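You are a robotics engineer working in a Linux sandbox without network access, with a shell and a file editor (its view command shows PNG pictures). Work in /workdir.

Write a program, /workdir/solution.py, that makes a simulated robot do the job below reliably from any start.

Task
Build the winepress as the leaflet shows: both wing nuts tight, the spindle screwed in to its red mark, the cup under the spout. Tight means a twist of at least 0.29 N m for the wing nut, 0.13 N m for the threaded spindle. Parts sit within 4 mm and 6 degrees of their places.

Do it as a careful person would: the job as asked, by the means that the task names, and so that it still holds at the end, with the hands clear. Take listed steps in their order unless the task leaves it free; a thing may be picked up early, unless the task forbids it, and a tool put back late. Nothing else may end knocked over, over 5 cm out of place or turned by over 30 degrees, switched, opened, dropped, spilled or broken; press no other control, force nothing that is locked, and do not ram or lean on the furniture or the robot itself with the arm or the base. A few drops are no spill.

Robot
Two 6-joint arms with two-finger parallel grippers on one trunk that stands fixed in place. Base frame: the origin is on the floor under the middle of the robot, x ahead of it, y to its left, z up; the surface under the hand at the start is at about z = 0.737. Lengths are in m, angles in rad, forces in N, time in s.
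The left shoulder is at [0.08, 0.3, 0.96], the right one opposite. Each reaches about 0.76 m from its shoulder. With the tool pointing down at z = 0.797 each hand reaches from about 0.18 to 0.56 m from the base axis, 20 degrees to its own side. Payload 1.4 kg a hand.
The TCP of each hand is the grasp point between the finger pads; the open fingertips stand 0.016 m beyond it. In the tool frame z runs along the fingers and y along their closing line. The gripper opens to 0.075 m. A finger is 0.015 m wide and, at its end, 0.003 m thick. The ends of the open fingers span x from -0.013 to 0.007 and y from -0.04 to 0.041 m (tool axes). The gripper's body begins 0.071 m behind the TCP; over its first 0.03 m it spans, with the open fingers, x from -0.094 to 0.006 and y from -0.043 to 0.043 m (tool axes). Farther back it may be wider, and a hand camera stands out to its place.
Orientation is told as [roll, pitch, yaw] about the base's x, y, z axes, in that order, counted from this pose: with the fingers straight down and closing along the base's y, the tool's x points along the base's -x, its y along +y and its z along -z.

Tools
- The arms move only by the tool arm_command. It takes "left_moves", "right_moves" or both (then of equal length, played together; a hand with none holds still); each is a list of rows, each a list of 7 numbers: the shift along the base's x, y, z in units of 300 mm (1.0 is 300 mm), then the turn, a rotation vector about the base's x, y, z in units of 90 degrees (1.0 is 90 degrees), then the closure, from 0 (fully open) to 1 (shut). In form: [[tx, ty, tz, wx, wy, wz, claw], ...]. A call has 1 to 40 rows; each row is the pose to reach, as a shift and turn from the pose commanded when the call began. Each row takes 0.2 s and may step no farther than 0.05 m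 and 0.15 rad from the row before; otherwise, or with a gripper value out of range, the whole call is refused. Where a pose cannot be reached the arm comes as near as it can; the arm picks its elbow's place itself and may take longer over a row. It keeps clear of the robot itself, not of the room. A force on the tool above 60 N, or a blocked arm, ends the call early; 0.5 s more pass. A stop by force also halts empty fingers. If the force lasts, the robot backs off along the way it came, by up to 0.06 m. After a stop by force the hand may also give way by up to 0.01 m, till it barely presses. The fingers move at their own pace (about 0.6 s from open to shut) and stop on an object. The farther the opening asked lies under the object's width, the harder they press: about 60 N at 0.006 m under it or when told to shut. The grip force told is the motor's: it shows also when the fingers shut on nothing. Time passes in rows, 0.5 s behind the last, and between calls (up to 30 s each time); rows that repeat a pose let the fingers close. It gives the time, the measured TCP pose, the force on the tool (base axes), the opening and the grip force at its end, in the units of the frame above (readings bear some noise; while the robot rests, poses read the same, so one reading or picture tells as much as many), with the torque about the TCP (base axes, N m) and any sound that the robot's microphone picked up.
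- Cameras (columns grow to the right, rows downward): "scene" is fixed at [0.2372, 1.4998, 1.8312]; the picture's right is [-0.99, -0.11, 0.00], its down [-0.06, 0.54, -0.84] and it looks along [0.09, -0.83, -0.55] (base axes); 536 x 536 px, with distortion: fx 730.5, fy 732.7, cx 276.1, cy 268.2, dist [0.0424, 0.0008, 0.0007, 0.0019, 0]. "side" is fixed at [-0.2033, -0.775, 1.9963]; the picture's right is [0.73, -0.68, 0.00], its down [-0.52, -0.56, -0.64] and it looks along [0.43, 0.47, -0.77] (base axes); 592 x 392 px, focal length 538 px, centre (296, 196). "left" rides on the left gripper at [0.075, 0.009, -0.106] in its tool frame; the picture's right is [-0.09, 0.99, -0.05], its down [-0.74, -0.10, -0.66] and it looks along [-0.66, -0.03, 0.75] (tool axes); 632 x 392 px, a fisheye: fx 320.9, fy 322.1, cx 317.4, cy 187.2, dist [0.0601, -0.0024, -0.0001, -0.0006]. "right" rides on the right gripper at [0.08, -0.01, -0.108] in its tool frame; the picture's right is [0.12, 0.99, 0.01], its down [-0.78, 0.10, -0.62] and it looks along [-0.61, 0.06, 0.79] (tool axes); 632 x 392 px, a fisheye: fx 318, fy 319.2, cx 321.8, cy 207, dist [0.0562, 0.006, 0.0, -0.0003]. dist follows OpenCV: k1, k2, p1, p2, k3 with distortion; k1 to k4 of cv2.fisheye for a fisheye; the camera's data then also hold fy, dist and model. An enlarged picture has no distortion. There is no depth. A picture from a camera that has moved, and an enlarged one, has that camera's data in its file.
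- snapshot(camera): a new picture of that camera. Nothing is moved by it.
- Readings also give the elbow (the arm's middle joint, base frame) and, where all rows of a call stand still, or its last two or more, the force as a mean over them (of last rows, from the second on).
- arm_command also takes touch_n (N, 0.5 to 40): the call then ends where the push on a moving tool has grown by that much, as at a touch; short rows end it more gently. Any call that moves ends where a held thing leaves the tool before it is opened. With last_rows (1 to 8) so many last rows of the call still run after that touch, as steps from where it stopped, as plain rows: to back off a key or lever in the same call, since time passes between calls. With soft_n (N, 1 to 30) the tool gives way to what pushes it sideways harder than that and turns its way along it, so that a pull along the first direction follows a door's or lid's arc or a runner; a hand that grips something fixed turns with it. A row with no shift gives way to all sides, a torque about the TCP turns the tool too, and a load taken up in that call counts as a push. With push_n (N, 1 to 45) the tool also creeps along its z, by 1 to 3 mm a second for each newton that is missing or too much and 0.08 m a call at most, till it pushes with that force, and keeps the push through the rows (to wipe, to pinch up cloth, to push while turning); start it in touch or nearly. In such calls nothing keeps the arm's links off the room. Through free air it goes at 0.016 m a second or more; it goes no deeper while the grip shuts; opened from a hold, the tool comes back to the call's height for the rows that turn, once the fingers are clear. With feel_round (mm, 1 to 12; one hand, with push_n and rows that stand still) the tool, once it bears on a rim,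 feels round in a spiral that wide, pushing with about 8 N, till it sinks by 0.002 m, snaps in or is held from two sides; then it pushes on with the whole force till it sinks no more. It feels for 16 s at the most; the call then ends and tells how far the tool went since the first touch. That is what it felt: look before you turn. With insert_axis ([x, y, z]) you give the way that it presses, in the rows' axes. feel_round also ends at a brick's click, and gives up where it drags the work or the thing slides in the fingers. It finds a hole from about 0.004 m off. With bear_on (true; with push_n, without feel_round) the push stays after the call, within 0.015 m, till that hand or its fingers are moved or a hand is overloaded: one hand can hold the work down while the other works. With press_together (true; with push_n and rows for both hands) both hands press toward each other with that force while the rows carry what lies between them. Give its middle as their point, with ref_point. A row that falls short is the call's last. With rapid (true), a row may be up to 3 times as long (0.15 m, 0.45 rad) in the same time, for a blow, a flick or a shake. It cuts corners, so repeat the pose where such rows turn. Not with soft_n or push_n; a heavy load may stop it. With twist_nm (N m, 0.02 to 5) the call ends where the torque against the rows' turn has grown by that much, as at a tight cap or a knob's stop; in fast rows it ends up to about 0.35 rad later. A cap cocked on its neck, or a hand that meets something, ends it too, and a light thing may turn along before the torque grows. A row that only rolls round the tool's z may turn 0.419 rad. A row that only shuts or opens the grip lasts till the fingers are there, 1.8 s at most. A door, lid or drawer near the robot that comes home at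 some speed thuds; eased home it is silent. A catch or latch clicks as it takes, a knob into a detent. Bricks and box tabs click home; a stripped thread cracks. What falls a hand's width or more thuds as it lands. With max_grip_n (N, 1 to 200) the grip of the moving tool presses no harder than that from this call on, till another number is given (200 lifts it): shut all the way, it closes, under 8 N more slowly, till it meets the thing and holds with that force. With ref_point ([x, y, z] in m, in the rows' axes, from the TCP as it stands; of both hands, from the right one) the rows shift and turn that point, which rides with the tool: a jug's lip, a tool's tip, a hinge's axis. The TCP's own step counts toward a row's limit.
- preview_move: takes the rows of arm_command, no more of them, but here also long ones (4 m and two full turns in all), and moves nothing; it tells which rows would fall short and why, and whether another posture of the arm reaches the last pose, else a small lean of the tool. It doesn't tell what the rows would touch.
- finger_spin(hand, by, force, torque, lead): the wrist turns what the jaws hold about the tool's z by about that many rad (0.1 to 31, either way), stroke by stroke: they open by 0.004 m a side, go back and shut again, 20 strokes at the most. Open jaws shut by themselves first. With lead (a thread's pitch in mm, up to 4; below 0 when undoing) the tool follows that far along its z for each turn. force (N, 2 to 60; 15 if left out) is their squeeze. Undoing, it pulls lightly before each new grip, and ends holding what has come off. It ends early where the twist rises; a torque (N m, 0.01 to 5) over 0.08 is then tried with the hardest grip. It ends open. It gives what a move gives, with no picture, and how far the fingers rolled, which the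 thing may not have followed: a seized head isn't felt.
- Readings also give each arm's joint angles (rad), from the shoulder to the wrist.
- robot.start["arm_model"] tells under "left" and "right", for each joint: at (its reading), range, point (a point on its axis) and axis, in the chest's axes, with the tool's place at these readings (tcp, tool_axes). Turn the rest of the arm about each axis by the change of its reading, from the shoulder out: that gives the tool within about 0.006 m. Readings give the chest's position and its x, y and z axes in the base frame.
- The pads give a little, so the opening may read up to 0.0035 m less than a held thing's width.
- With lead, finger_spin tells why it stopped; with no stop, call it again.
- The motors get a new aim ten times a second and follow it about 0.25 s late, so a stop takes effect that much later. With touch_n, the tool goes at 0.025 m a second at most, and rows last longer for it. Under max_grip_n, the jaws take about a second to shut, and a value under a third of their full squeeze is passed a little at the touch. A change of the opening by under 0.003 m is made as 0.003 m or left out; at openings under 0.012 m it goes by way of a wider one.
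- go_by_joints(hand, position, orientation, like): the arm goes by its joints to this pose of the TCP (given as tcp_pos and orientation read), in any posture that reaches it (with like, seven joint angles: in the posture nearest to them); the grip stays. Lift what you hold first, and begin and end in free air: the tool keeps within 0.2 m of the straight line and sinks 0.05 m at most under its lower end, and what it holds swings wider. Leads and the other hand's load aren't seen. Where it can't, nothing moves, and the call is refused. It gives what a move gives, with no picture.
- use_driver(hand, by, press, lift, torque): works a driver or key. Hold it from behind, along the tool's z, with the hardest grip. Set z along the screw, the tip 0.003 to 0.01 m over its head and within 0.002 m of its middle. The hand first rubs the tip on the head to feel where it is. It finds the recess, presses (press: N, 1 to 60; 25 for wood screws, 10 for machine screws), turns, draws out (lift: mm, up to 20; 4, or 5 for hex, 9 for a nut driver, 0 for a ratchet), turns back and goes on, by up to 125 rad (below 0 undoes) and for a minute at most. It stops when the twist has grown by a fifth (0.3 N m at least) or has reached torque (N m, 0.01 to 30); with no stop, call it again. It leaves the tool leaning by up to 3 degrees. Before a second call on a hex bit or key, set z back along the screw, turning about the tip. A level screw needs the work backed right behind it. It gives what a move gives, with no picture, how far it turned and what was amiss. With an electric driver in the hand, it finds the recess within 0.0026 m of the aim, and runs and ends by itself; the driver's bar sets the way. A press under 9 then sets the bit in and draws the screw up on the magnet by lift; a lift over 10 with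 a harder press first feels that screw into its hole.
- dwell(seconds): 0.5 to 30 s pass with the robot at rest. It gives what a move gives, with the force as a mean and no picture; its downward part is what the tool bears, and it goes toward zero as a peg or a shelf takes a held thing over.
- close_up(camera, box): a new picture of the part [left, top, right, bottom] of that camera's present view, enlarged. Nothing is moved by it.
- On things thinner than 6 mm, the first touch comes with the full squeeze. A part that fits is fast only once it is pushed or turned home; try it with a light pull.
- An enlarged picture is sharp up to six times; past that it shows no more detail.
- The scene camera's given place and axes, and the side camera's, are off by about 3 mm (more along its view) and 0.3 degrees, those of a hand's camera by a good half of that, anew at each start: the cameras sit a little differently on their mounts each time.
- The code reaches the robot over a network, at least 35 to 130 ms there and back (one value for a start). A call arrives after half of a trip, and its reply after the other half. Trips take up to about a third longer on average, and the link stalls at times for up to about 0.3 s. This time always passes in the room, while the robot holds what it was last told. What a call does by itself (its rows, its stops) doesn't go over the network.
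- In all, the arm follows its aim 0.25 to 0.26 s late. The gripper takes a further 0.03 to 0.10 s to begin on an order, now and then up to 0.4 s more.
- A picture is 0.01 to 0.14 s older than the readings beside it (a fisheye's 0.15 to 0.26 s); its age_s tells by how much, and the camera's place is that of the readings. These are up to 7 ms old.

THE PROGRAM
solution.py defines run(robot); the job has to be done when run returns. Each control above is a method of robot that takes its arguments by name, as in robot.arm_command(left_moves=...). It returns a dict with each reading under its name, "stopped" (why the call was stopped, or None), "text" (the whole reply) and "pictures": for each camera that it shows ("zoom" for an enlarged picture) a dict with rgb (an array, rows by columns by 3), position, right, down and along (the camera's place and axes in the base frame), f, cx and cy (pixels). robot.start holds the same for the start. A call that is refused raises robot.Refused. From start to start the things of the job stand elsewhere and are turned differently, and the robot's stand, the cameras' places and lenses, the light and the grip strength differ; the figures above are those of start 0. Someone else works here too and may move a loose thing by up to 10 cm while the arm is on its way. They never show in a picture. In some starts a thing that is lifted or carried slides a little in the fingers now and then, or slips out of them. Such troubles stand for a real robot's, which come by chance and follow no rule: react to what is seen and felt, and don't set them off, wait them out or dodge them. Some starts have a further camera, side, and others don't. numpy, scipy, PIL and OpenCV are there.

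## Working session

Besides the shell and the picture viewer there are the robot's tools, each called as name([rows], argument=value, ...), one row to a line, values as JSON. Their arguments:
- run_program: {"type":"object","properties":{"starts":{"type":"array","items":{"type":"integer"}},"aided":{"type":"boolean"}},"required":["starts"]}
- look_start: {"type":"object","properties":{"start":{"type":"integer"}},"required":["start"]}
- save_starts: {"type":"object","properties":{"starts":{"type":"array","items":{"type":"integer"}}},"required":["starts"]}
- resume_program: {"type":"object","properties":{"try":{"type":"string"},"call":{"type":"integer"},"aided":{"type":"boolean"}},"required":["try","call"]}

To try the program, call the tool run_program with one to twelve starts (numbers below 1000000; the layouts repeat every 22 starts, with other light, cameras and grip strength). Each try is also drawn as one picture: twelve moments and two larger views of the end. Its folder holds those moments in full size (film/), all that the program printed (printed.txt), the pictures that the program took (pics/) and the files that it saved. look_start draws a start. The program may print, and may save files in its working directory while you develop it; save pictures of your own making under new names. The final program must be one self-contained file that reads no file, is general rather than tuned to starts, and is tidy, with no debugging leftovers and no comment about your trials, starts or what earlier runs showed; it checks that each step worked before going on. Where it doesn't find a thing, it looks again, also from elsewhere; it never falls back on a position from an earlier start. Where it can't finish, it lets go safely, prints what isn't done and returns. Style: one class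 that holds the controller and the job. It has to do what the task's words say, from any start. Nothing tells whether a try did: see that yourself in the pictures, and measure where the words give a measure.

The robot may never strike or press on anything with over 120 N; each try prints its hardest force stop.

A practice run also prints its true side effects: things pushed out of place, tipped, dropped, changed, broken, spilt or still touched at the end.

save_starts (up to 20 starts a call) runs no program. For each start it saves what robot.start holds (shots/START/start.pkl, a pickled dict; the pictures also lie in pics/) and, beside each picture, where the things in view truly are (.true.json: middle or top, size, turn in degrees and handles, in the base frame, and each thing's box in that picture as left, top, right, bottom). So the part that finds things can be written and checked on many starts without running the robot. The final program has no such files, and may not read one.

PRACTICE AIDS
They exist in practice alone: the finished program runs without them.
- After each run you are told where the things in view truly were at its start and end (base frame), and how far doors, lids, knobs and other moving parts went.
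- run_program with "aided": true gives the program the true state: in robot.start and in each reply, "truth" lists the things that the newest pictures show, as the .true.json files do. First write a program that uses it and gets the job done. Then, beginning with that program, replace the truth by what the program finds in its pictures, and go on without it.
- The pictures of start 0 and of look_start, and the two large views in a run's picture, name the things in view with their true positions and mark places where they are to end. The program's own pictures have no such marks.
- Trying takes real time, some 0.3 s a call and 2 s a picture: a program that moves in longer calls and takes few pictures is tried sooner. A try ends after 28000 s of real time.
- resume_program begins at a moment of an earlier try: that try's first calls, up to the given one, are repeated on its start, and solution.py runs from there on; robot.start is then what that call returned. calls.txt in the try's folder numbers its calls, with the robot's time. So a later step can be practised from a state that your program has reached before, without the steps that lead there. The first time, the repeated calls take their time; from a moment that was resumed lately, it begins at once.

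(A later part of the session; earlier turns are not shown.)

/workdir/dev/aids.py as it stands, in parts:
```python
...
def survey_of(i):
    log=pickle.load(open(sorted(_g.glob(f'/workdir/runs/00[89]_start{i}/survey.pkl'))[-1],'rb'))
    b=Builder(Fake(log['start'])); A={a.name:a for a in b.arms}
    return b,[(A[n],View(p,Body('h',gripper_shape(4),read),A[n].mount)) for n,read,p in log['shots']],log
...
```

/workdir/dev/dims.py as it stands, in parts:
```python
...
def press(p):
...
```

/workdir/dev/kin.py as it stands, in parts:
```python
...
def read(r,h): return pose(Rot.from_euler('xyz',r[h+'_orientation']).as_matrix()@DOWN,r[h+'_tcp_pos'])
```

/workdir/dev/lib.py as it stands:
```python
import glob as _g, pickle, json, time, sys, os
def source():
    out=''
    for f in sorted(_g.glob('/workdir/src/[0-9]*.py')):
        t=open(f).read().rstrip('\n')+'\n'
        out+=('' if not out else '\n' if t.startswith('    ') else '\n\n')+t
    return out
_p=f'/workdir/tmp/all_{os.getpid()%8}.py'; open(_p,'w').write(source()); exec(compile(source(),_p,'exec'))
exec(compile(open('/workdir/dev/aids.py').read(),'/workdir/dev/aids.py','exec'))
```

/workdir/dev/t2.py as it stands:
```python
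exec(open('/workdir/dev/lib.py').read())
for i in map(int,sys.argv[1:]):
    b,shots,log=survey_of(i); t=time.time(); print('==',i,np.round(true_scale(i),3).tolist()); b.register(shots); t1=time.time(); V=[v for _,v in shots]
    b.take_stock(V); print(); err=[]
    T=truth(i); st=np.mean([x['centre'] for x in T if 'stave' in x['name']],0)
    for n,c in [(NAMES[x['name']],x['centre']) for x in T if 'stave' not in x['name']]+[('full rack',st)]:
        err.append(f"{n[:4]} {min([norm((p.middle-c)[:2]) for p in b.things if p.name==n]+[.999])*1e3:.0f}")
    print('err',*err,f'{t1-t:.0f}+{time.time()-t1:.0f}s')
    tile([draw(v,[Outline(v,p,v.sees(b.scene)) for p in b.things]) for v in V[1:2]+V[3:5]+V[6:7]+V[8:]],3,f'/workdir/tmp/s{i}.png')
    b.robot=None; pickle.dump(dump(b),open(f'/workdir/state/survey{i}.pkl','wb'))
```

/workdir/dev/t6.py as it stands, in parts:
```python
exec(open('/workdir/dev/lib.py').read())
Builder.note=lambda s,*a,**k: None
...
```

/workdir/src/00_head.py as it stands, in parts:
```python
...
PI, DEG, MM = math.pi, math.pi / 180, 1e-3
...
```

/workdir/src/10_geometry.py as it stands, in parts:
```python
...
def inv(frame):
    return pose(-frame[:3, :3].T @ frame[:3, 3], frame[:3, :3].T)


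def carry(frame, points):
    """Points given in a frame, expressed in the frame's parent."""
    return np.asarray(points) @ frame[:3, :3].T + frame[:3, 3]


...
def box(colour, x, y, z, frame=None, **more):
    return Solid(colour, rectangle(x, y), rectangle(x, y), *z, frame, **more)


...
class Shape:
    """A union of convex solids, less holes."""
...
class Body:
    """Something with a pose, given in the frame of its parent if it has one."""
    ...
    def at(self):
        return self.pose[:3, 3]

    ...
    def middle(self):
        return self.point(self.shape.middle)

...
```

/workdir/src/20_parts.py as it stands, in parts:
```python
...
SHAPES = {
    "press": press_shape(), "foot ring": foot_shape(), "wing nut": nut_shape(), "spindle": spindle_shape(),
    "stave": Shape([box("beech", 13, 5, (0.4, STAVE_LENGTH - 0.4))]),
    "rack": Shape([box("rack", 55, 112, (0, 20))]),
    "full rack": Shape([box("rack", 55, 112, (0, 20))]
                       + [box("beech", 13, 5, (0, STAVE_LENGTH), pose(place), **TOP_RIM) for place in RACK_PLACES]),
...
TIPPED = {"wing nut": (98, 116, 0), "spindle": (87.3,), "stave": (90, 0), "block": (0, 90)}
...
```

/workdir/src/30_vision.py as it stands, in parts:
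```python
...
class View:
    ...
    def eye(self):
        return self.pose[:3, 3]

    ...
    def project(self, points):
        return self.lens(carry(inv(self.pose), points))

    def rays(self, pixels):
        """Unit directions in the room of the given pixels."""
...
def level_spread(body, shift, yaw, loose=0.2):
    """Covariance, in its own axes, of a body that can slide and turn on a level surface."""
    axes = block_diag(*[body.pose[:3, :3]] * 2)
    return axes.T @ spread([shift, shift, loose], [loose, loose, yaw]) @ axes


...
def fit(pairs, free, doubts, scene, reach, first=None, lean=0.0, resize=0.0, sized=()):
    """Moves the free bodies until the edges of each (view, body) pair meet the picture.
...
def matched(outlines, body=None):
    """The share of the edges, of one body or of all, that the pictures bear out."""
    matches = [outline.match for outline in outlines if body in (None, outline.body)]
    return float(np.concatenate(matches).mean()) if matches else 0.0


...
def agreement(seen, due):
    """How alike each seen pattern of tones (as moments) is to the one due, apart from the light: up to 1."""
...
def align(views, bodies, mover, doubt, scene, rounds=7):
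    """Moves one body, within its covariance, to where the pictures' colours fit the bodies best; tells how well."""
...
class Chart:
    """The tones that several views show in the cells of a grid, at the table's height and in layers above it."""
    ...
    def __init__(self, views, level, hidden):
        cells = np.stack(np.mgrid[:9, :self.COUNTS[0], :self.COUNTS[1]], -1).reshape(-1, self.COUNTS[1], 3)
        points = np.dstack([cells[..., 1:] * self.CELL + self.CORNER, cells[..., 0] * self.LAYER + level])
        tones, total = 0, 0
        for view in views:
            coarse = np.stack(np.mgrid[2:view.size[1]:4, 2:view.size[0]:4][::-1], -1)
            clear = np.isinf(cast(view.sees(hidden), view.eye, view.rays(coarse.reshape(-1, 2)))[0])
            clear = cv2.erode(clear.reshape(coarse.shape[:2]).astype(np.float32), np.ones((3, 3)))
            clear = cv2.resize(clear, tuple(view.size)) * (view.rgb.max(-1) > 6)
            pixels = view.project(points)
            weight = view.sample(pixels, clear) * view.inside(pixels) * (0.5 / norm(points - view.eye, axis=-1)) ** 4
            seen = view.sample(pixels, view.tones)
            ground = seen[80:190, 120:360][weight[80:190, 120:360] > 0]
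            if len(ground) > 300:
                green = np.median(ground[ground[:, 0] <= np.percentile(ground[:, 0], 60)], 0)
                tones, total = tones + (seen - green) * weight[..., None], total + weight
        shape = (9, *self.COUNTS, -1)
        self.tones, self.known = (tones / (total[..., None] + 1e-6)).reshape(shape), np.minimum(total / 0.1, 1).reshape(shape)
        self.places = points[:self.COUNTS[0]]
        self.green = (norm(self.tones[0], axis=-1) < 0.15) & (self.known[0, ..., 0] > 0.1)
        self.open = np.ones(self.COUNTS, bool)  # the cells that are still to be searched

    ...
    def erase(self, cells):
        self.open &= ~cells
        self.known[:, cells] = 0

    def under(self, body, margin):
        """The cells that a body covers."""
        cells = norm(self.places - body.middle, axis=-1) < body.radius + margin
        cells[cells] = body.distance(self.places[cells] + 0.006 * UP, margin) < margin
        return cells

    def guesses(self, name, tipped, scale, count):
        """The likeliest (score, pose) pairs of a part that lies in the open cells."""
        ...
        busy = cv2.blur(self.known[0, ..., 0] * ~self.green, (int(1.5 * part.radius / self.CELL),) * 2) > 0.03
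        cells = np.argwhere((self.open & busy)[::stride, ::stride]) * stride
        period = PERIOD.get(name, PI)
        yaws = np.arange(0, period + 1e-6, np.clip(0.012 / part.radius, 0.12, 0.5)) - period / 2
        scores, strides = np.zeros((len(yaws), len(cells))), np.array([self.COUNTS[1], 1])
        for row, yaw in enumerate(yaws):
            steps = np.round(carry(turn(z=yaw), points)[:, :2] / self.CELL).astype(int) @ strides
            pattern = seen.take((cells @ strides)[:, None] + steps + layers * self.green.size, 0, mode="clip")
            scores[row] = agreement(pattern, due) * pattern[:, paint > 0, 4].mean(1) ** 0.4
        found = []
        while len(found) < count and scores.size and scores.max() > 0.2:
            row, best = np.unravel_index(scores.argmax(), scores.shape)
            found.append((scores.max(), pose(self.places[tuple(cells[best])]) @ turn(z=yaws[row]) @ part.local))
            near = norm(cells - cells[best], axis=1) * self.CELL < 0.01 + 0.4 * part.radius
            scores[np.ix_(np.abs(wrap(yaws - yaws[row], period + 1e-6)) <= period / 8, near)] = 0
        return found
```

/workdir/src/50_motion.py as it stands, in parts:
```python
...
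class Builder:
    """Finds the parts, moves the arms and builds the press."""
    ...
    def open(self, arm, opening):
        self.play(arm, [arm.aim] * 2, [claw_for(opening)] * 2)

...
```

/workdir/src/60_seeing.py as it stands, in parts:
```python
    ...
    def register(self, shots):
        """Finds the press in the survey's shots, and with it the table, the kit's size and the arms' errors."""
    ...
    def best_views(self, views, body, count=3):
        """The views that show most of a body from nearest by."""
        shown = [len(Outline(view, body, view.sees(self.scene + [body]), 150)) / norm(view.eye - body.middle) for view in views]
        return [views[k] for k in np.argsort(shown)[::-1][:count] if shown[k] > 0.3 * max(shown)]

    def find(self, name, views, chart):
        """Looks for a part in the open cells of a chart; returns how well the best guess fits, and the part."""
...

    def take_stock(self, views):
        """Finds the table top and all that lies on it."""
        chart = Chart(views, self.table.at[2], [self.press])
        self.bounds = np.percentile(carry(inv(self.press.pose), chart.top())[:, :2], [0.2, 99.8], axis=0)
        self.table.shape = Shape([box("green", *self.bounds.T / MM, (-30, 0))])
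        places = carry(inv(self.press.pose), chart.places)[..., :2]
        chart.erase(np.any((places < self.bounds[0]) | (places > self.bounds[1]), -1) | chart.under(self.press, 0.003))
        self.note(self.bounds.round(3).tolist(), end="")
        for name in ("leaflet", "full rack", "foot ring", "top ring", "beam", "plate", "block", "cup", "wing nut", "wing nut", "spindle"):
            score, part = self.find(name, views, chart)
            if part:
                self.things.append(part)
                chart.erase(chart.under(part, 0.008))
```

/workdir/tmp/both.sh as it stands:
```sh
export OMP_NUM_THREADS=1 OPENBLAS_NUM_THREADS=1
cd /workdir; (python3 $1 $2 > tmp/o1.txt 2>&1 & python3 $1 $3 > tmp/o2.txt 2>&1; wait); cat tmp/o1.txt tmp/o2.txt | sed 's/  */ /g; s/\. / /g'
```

View /workdir/tmp/m1.png

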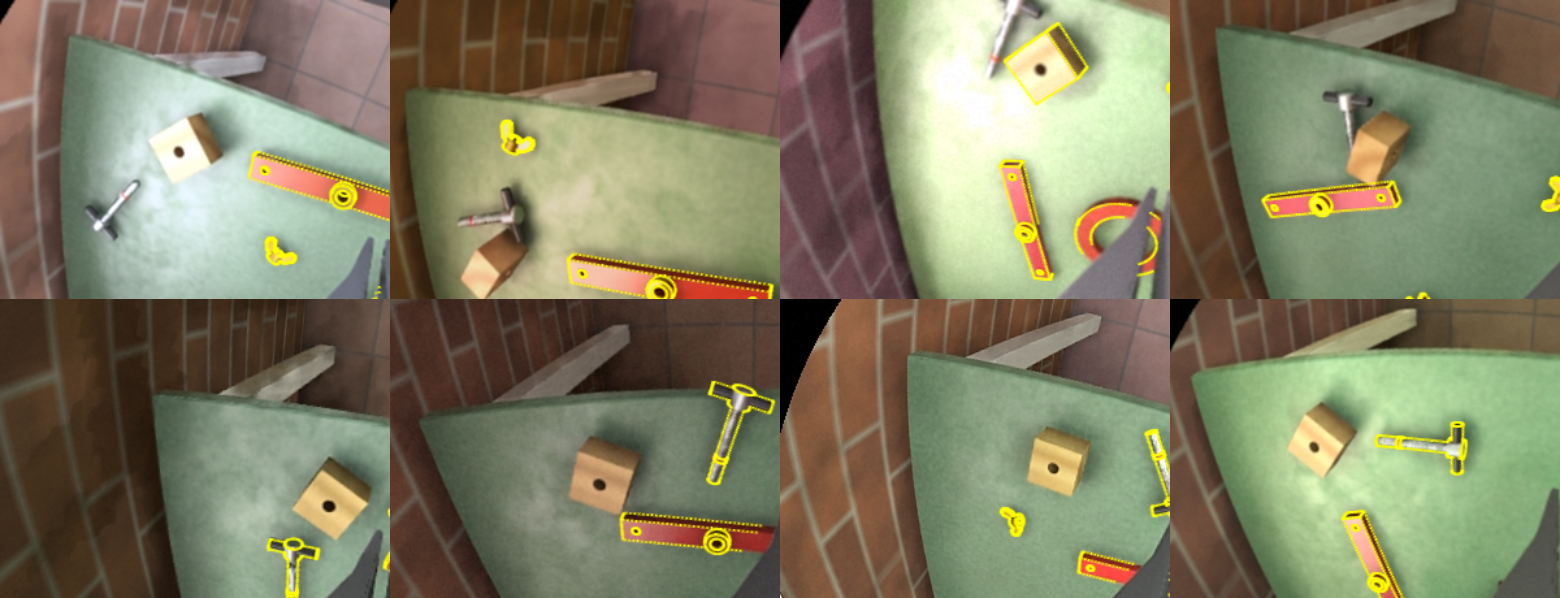

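```bash
cd /workdir && cat > dev/t7.py <<'EOF'
exec(open('/workdir/dev/lib.py').read())
Builder.note=lambda s,*a,**k: None
for i,name in ((10,'block'),(2,'spindle')):
    b,shots,log=survey_of(i); b.register(shots); V=[v for _,v in shots]
    v=V[6]; px,h={10:((1052-780,468-299),.036),2:((112,208),.006)}[i]; d=v.rays(np.array([px])/1.3)[0]; print('true',(v.eye+d*(b.press.at[2]+h-v.eye[2])/d[2]).round(3).tolist())
    f0=Builder.find
    def f(s,n,views,c):
        if n==name:
            for sc,T in c.guesses(n,TIPPED[n][0],s.scale,6):
                p=Body(n,SHAPES[n],T,scale=s.scale); near=s.best_views(views,p); S=s.scene+[p]
                a=align(near,[p],p,level_spread(p,5,min(25,0.6/p.radius)),S,5); o,_=fit([(v,p) for v in near],[p],[level_spread(p,4,8)],S,0.005)
                print(round(sc,2),p.middle.round(3).tolist(),[V.index(v) for v in near],round(a,2),round(matched(o),2))
        return f0(s,n,views,c)
    Builder.find=f; b.take_stock(V); Builder.find=f0
EOF
python3 dev/t7.py
```

```text
true [0.417, -0.4, 0.765]
0.85 [1.007, -0.632, 0.747] [8, 6, 1] 0.52 0.3
0.84 [1.006, -0.632, 0.747] [8, 6, 1] 0.52 0.3
0.83 [1.005, -0.634, 0.747] [8, 6, 9] 0.39 0.27
0.82 [0.987, -0.61, 0.747] [8, 6, 9] 0.42 0.22
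0.81 [0.995, -0.626, 0.746] [6, 8, 9] 0.39 0.22
0.81 [1.057, 0.565, 0.746] [4, 3, 1] 0.48 0.24
true [0.476, -0.604, 0.736]
0.54 [1.057, 0.501, 0.738] [3, 1, 6] 0.3 0.18
0.5 [1.085, 0.478, 0.738] [3, 1, 6] 0.33 0.21
0.48 [0.782, 0.189, 0.738] [4, 3, 2] 0.82 0.13
0.48 [1.085, 0.49, 0.738] [3, 1] 0.36 0.23
0.48 [1.066, 0.516, 0.738] [3, 6, 1] 0.41 0.27
0.47 [0.468, -0.592, 0.738] [9, 5, 6] 0.42 0.44
```

```bash
cd /workdir && python3 - <<'EOF'
p='/workdir/src/30_vision.py'; s=open(p).read()
s=s.replace('''            scores[row] = agreement(pattern, due) * pattern[:, paint > 0, 4].mean(1) ** 0.4
''','''            on, beside = [(points_of / points_of.sum()).astype(np.float32) @ pattern for points_of in (paint > 0, paint == 0)]
            scores[row] = (agreement(pattern, due) * (on[:, 4] * beside[:, 4]) ** 0.3
                           - 0.5 * norm(beside[:, :2], axis=1) / (beside[:, 4] + 1e-3))
''').replace("scores.max() > 0.2:","scores.max() > 0.1:")
s=s.replace('''            pixels = view.project(points)
''','''            clear *= np.clip(-cv2.blur(np.minimum(view.tones[..., 0], 0), (45, 45)) / 0.2, 0.3, 1) ** 2  # less in glare
            pixels = view.project(points)
''').replace("np.minimum(total / 0.1, 1)","np.minimum(total / 0.03, 1)")
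open(p,'w').write(s)
p='/workdir/src/60_seeing.py'; s=open(p).read()
s=s[:s.index("    def take_stock")]+'''    def chart(self, views):
        """A chart of the table top within reach, less the things that are known."""
        chart = Chart(views, self.table.at[2], self.things)
        places = carry(inv(self.press.pose), chart.places)[..., :2]
        chart.erase(np.any((places < self.bounds[0]) | (places > self.bounds[1]), -1))
        chart.open &= np.min([norm((chart.places - arm.base)[..., :2], axis=-1) for arm in self.arms], 0) < 0.82
        for thing in self.things:
            chart.erase(chart.under(thing, 0.004))
        return chart

    def take_stock(self, views):
        """Finds the table top and all that lies on it."""
        top = carry(inv(self.press.pose), Chart(views, self.table.at[2], self.things).top())[:, :2]
        (front, right), (back, left) = np.percentile(top, [0.2, 99.8], axis=0)
        self.bounds = np.array([[front, min(right, -left)], [back, max(left, -right)]])
        self.table.shape = Shape([box("green", *self.bounds.T / MM, (-30, 0))])
        for names in (["leaflet", "full rack", "foot ring", "top ring", "beam", "plate"], ["block", "cup", "wing nut", "wing nut", "spindle"]):
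            chart = self.chart(views)
            for name in names:
                score, part = self.find(name, views, chart)
                if part:
                    self.things.append(part)
                    chart.erase(chart.under(part, 0.008))
'''
open(p,'w').write(s)
EOF
bash tmp/both.sh dev/t2.py "0 1 2 3 4 5 6" "7 8 9 10 11 12 13" | grep -v '^press' | sed 's/wing nut/nut/g; s/ ring//g; s/full //g; s/rack.*plate [0-9. ]*;//' | tr '\n' ' ' | sed 's/==/\n/g'
```

```text
 0 [0.977, 0.737] leaflet 1.16;  block 1.27 0.55; cup 1.28; nut 1.42; nut 1.47; spindle 1.07 0.62;  err foot 4 top 4 plat 2 beam 5 cup 2 wing 4 3 4+16s 
 1 [1.046, 0.743] leaflet 1.01 0.67;  block 1.53; cup 1.38; nut 1.36 1.11; nut 1.11; spindle 1.3 0.75;  err foot 5 top 4 plat 2 beam 3 cup 3 wing 4 2 5+14s 
 2 [1.046, 0.736] leaflet 0.78 0.45;  block 0.59 0.58; cup 0.99 0.64; nut 1.41; nut 1.43; spindle 0.98 0.86;  err foot 3 top 2 plat 4 beam 2 cup 2 wing 1 2 5+15s 
 3 [1.014, 0.743] leaflet 1.31;  block 0.61 0.61; cup 1.24; nut 1.06; nut 0.77 0.76; spindle 1.01 1.0;  err foot 2 top 2 plat 4 beam 3 cup 4 wing 6 2 4+16s 
 4 [0.995, 0.73] leaflet 1.04 0.57;  block 1.42 0.65; cup 1.09; nut 1.33; nut 1.29; spindle 1.23 0.87;  err foot 7 top 4 plat 2 beam 4 cup 1 wing 4 2 5+13s 
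 5 [1.009, 0.73] no press at [ 0.54 -0 0.74] 0 leaflet 0.97 0.78;  block 1.07 0.73; cup 1.05 0.77; nut 1.37; nut 1.45; spindle 1.01 0.93;  err foot 4 top 5 plat 3 beam 4 cup 3 wing 3 3 7+16s 
 6 [0.981, 0.745] leaflet 1.29;  block 1.49; cup 1.3; nut 1.44; nut 1.45; spindle 0.91 0.85;  err foot 4 top 4 plat 3 beam 1 cup 3 wing 2 2 5+12s 
 7 [1.0, 0.743] leaflet 0.85;  block 1.38 0.62; cup 1.28; nut 1.36 1.15; nut 1.15; spindle 1.1 0.68;  err foot 3 top 1 plat 5 beam 3 cup 1 wing 2 1 5+14s 
 8 [1.065, 0.733] leaflet 0.92;  block 1.35 0.66; cup 1.22; nut 1.27; nut 0.9; spindle 1.15 1.07;  err foot 3 top 4 plat 2 beam 2 cup 2 wing 1 2 4+14s 
 9 [1.046, 0.734] leaflet 0.93 0.74;  block 1.36 0.62; cup 1.09; nut 1.3; nut 1.32; spindle 1.03 0.97;  err foot 3 top 4 plat 3 beam 2 cup 2 wing 2 3 4+14s 
 10 [0.991, 0.731] leaflet 0.83;  block 1.43 0.66; cup 1.15; nut 1.45; nut 1.28; spindle 1.2 0.65;  err foot 5 top 4 plat 4 beam 2 cup 2 wing 1 3 5+15s 
 11 [0.986, 0.747] leaflet 0.86 0.5;  block 1.42 0.61; cup 1.21 0.84; nut 1.45; nut 1.36; spindle 1.14 0.93;  err foot 4 top 2 plat 2 beam 3 cup 3 wing 3 2 4+14s 
 12 [0.977, 0.745] leaflet 1.3;  block 1.49; cup 1.26; nut 1.31; nut 1.15; spindle 1.14 0.53;  err foot 1 top 1 plat 3 beam 1 cup 1 wing 1 2 4+13s 
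 13 [0.968, 0.741] leaflet 1.23;  block 1.48; cup 1.19 0.65; nut 1.41; nut 1.03; spindle 1.15 0.78;  err foot 3 top 5 plat 7 beam 3 cup 2 wing 1 3 5+14s 
```

```bash
cd /workdir && ls -la . src dev state && wc -l src/*.py dev/*.py
```

```text
.:
total 92
drwxr-xr-x 10 agent agent  4096 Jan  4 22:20 .
drwxr-xr-x 22 root  root   4096 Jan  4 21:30 ..
drwxr-xr-x  2 agent agent  4096 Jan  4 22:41 dev
drwxr-xr-x  2 agent agent  4096 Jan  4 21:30 pics
drwxr-xr-x 21 agent agent  4096 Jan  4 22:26 runs
drwxr-xr-x 42 agent agent  4096 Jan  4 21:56 shots
-rw-r--r--  1 agent agent 45915 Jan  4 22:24 solution.py
drwxr-xr-x  2 agent agent  4096 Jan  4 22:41 src
drwxr-xr-x  3 agent agent  4096 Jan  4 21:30 start0
drwxr-xr-x  2 agent agent  4096 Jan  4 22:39 state
drwxr-xr-x  2 agent agent  4096 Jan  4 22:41 tmp

dev:
total 112
drwxr-xr-x  2 agent agent 4096 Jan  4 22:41 .
drwxr-xr-x 10 agent agent 4096 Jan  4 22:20 ..
-rw-r--r--  1 agent agent 2921 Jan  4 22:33 aids.py
-rw-r--r--  1 agent agent 1393 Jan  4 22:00 arm0.py
-rw-r--r--  1 agent agent  981 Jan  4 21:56 base.py
-rw-r--r--  1 agent agent  423 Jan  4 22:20 build.py
-rw-r--r--  1 agent agent 3183 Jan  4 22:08 dimfit.py
-rw-r--r--  1 agent agent 4170 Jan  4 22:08 dims.pkl
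-rw-r--r--  1 agent agent 5390 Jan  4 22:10 dims.py
-rw-r--r--  1 agent agent 4478 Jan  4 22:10 dims2.pkl
-rw-r--r--  1 agent agent 1796 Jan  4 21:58 e1.py
-rw-r--r--  1 agent agent 1880 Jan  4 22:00 e2.py
-rw-r--r--  1 agent agent 1177 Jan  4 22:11 e3.py
-rw-r--r--  1 agent agent 1980 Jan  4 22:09 fit2.py
-rw-r--r--  1 agent agent  940 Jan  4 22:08 handfit.py
-rw-r--r--  1 agent agent 1774 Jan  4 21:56 kin.py
-rw-r--r--  1 agent agent  451 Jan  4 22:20 lib.py
-rw-r--r--  1 agent agent 1019 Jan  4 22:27 t1.py
-rw-r--r--  1 agent agent  830 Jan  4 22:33 t2.py
-rw-r--r--  1 agent agent 1333 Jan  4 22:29 t3.py
-rw-r--r--  1 agent agent 1644 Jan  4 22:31 t4.py
-rw-r--r--  1 agent agent 1076 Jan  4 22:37 t5.py
-rw-r--r--  1 agent agent  977 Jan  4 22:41 t6.py
-rw-r--r--  1 agent agent  939 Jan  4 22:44 t7.py
-rw-r--r--  1 agent agent 1002 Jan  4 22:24 x_survey.py

src:
total 80
drwxr-xr-x  2 agent agent  4096 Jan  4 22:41 .
drwxr-xr-x 10 agent agent  4096 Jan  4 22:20 ..
-rw-r--r--  1 agent agent   795 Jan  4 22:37 00_head.py
-rw-r--r--  1 agent agent 10904 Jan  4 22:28 10_geometry.py
-rw-r--r--  1 agent agent  6766 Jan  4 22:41 20_parts.py
-rw-r--r--  1 agent agent 19232 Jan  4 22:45 30_vision.py
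-rw-r--r--  1 agent agent  9881 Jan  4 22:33 40_arm.py
-rw-r--r--  1 agent agent  5759 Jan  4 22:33 50_motion.py
-rw-r--r--  1 agent agent  6524 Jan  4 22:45 60_seeing.py

state:
total 3084
drwxr-xr-x  2 agent agent   4096 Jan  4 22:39 .
drwxr-xr-x 10 agent agent   4096 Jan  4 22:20 ..
-rw-r--r--  1 agent agent 221176 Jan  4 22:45 survey0.pkl
-rw-r--r--  1 agent agent 221560 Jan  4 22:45 survey1.pkl
-rw-r--r--  1 agent agent 221560 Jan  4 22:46 survey10.pkl
-rw-r--r--  1 agent agent 221560 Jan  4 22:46 survey11.pkl
-rw-r--r--  1 agent agent 221560 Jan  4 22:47 survey12.pkl
-rw-r--r--  1 agent agent 222616 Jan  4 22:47 survey13.pkl
-rw-r--r--  1 agent agent 222232 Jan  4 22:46 survey2.pkl
-rw-r--r--  1 agent agent 221560 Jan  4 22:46 survey3.pkl
-rw-r--r--  1 agent agent 221560 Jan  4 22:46 survey4.pkl
-rw-r--r--  1 agent agent 221560 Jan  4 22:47 survey5.pkl
-rw-r--r--  1 agent agent 221560 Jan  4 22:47 survey6.pkl
-rw-r--r--  1 agent agent 221944 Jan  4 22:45 survey7.pkl
-rw-r--r--  1 agent agent 221560 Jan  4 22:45 survey8.pkl
-rw-r--r--  1 agent agent 221560 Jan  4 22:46 survey9.pkl
   19 src/00_head.py
  255 src/10_geometry.py
  119 src/20_parts.py
  343 src/30_vision.py
  175 src/40_arm.py
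  106 src/50_motion.py
  107 src/60_seeing.py
   53 dev/aids.py
   20 dev/arm0.py
   19 dev/base.py
    8 dev/build.py
   46 dev/dimfit.py
   59 dev/dims.py
   27 dev/e1.py
   23 dev/e2.py
   20 dev/e3.py
   29 dev/fit2.py
   16 dev/handfit.py
   36 dev/kin.py
    9 dev/lib.py
   17 dev/t1.py
   10 dev/t2.py
   20 dev/t3.py
   26 dev/t4.py
   20 dev/t5.py
   16 dev/t6.py
   14 dev/t7.py
   16 dev/x_survey.py
 1628 total
```

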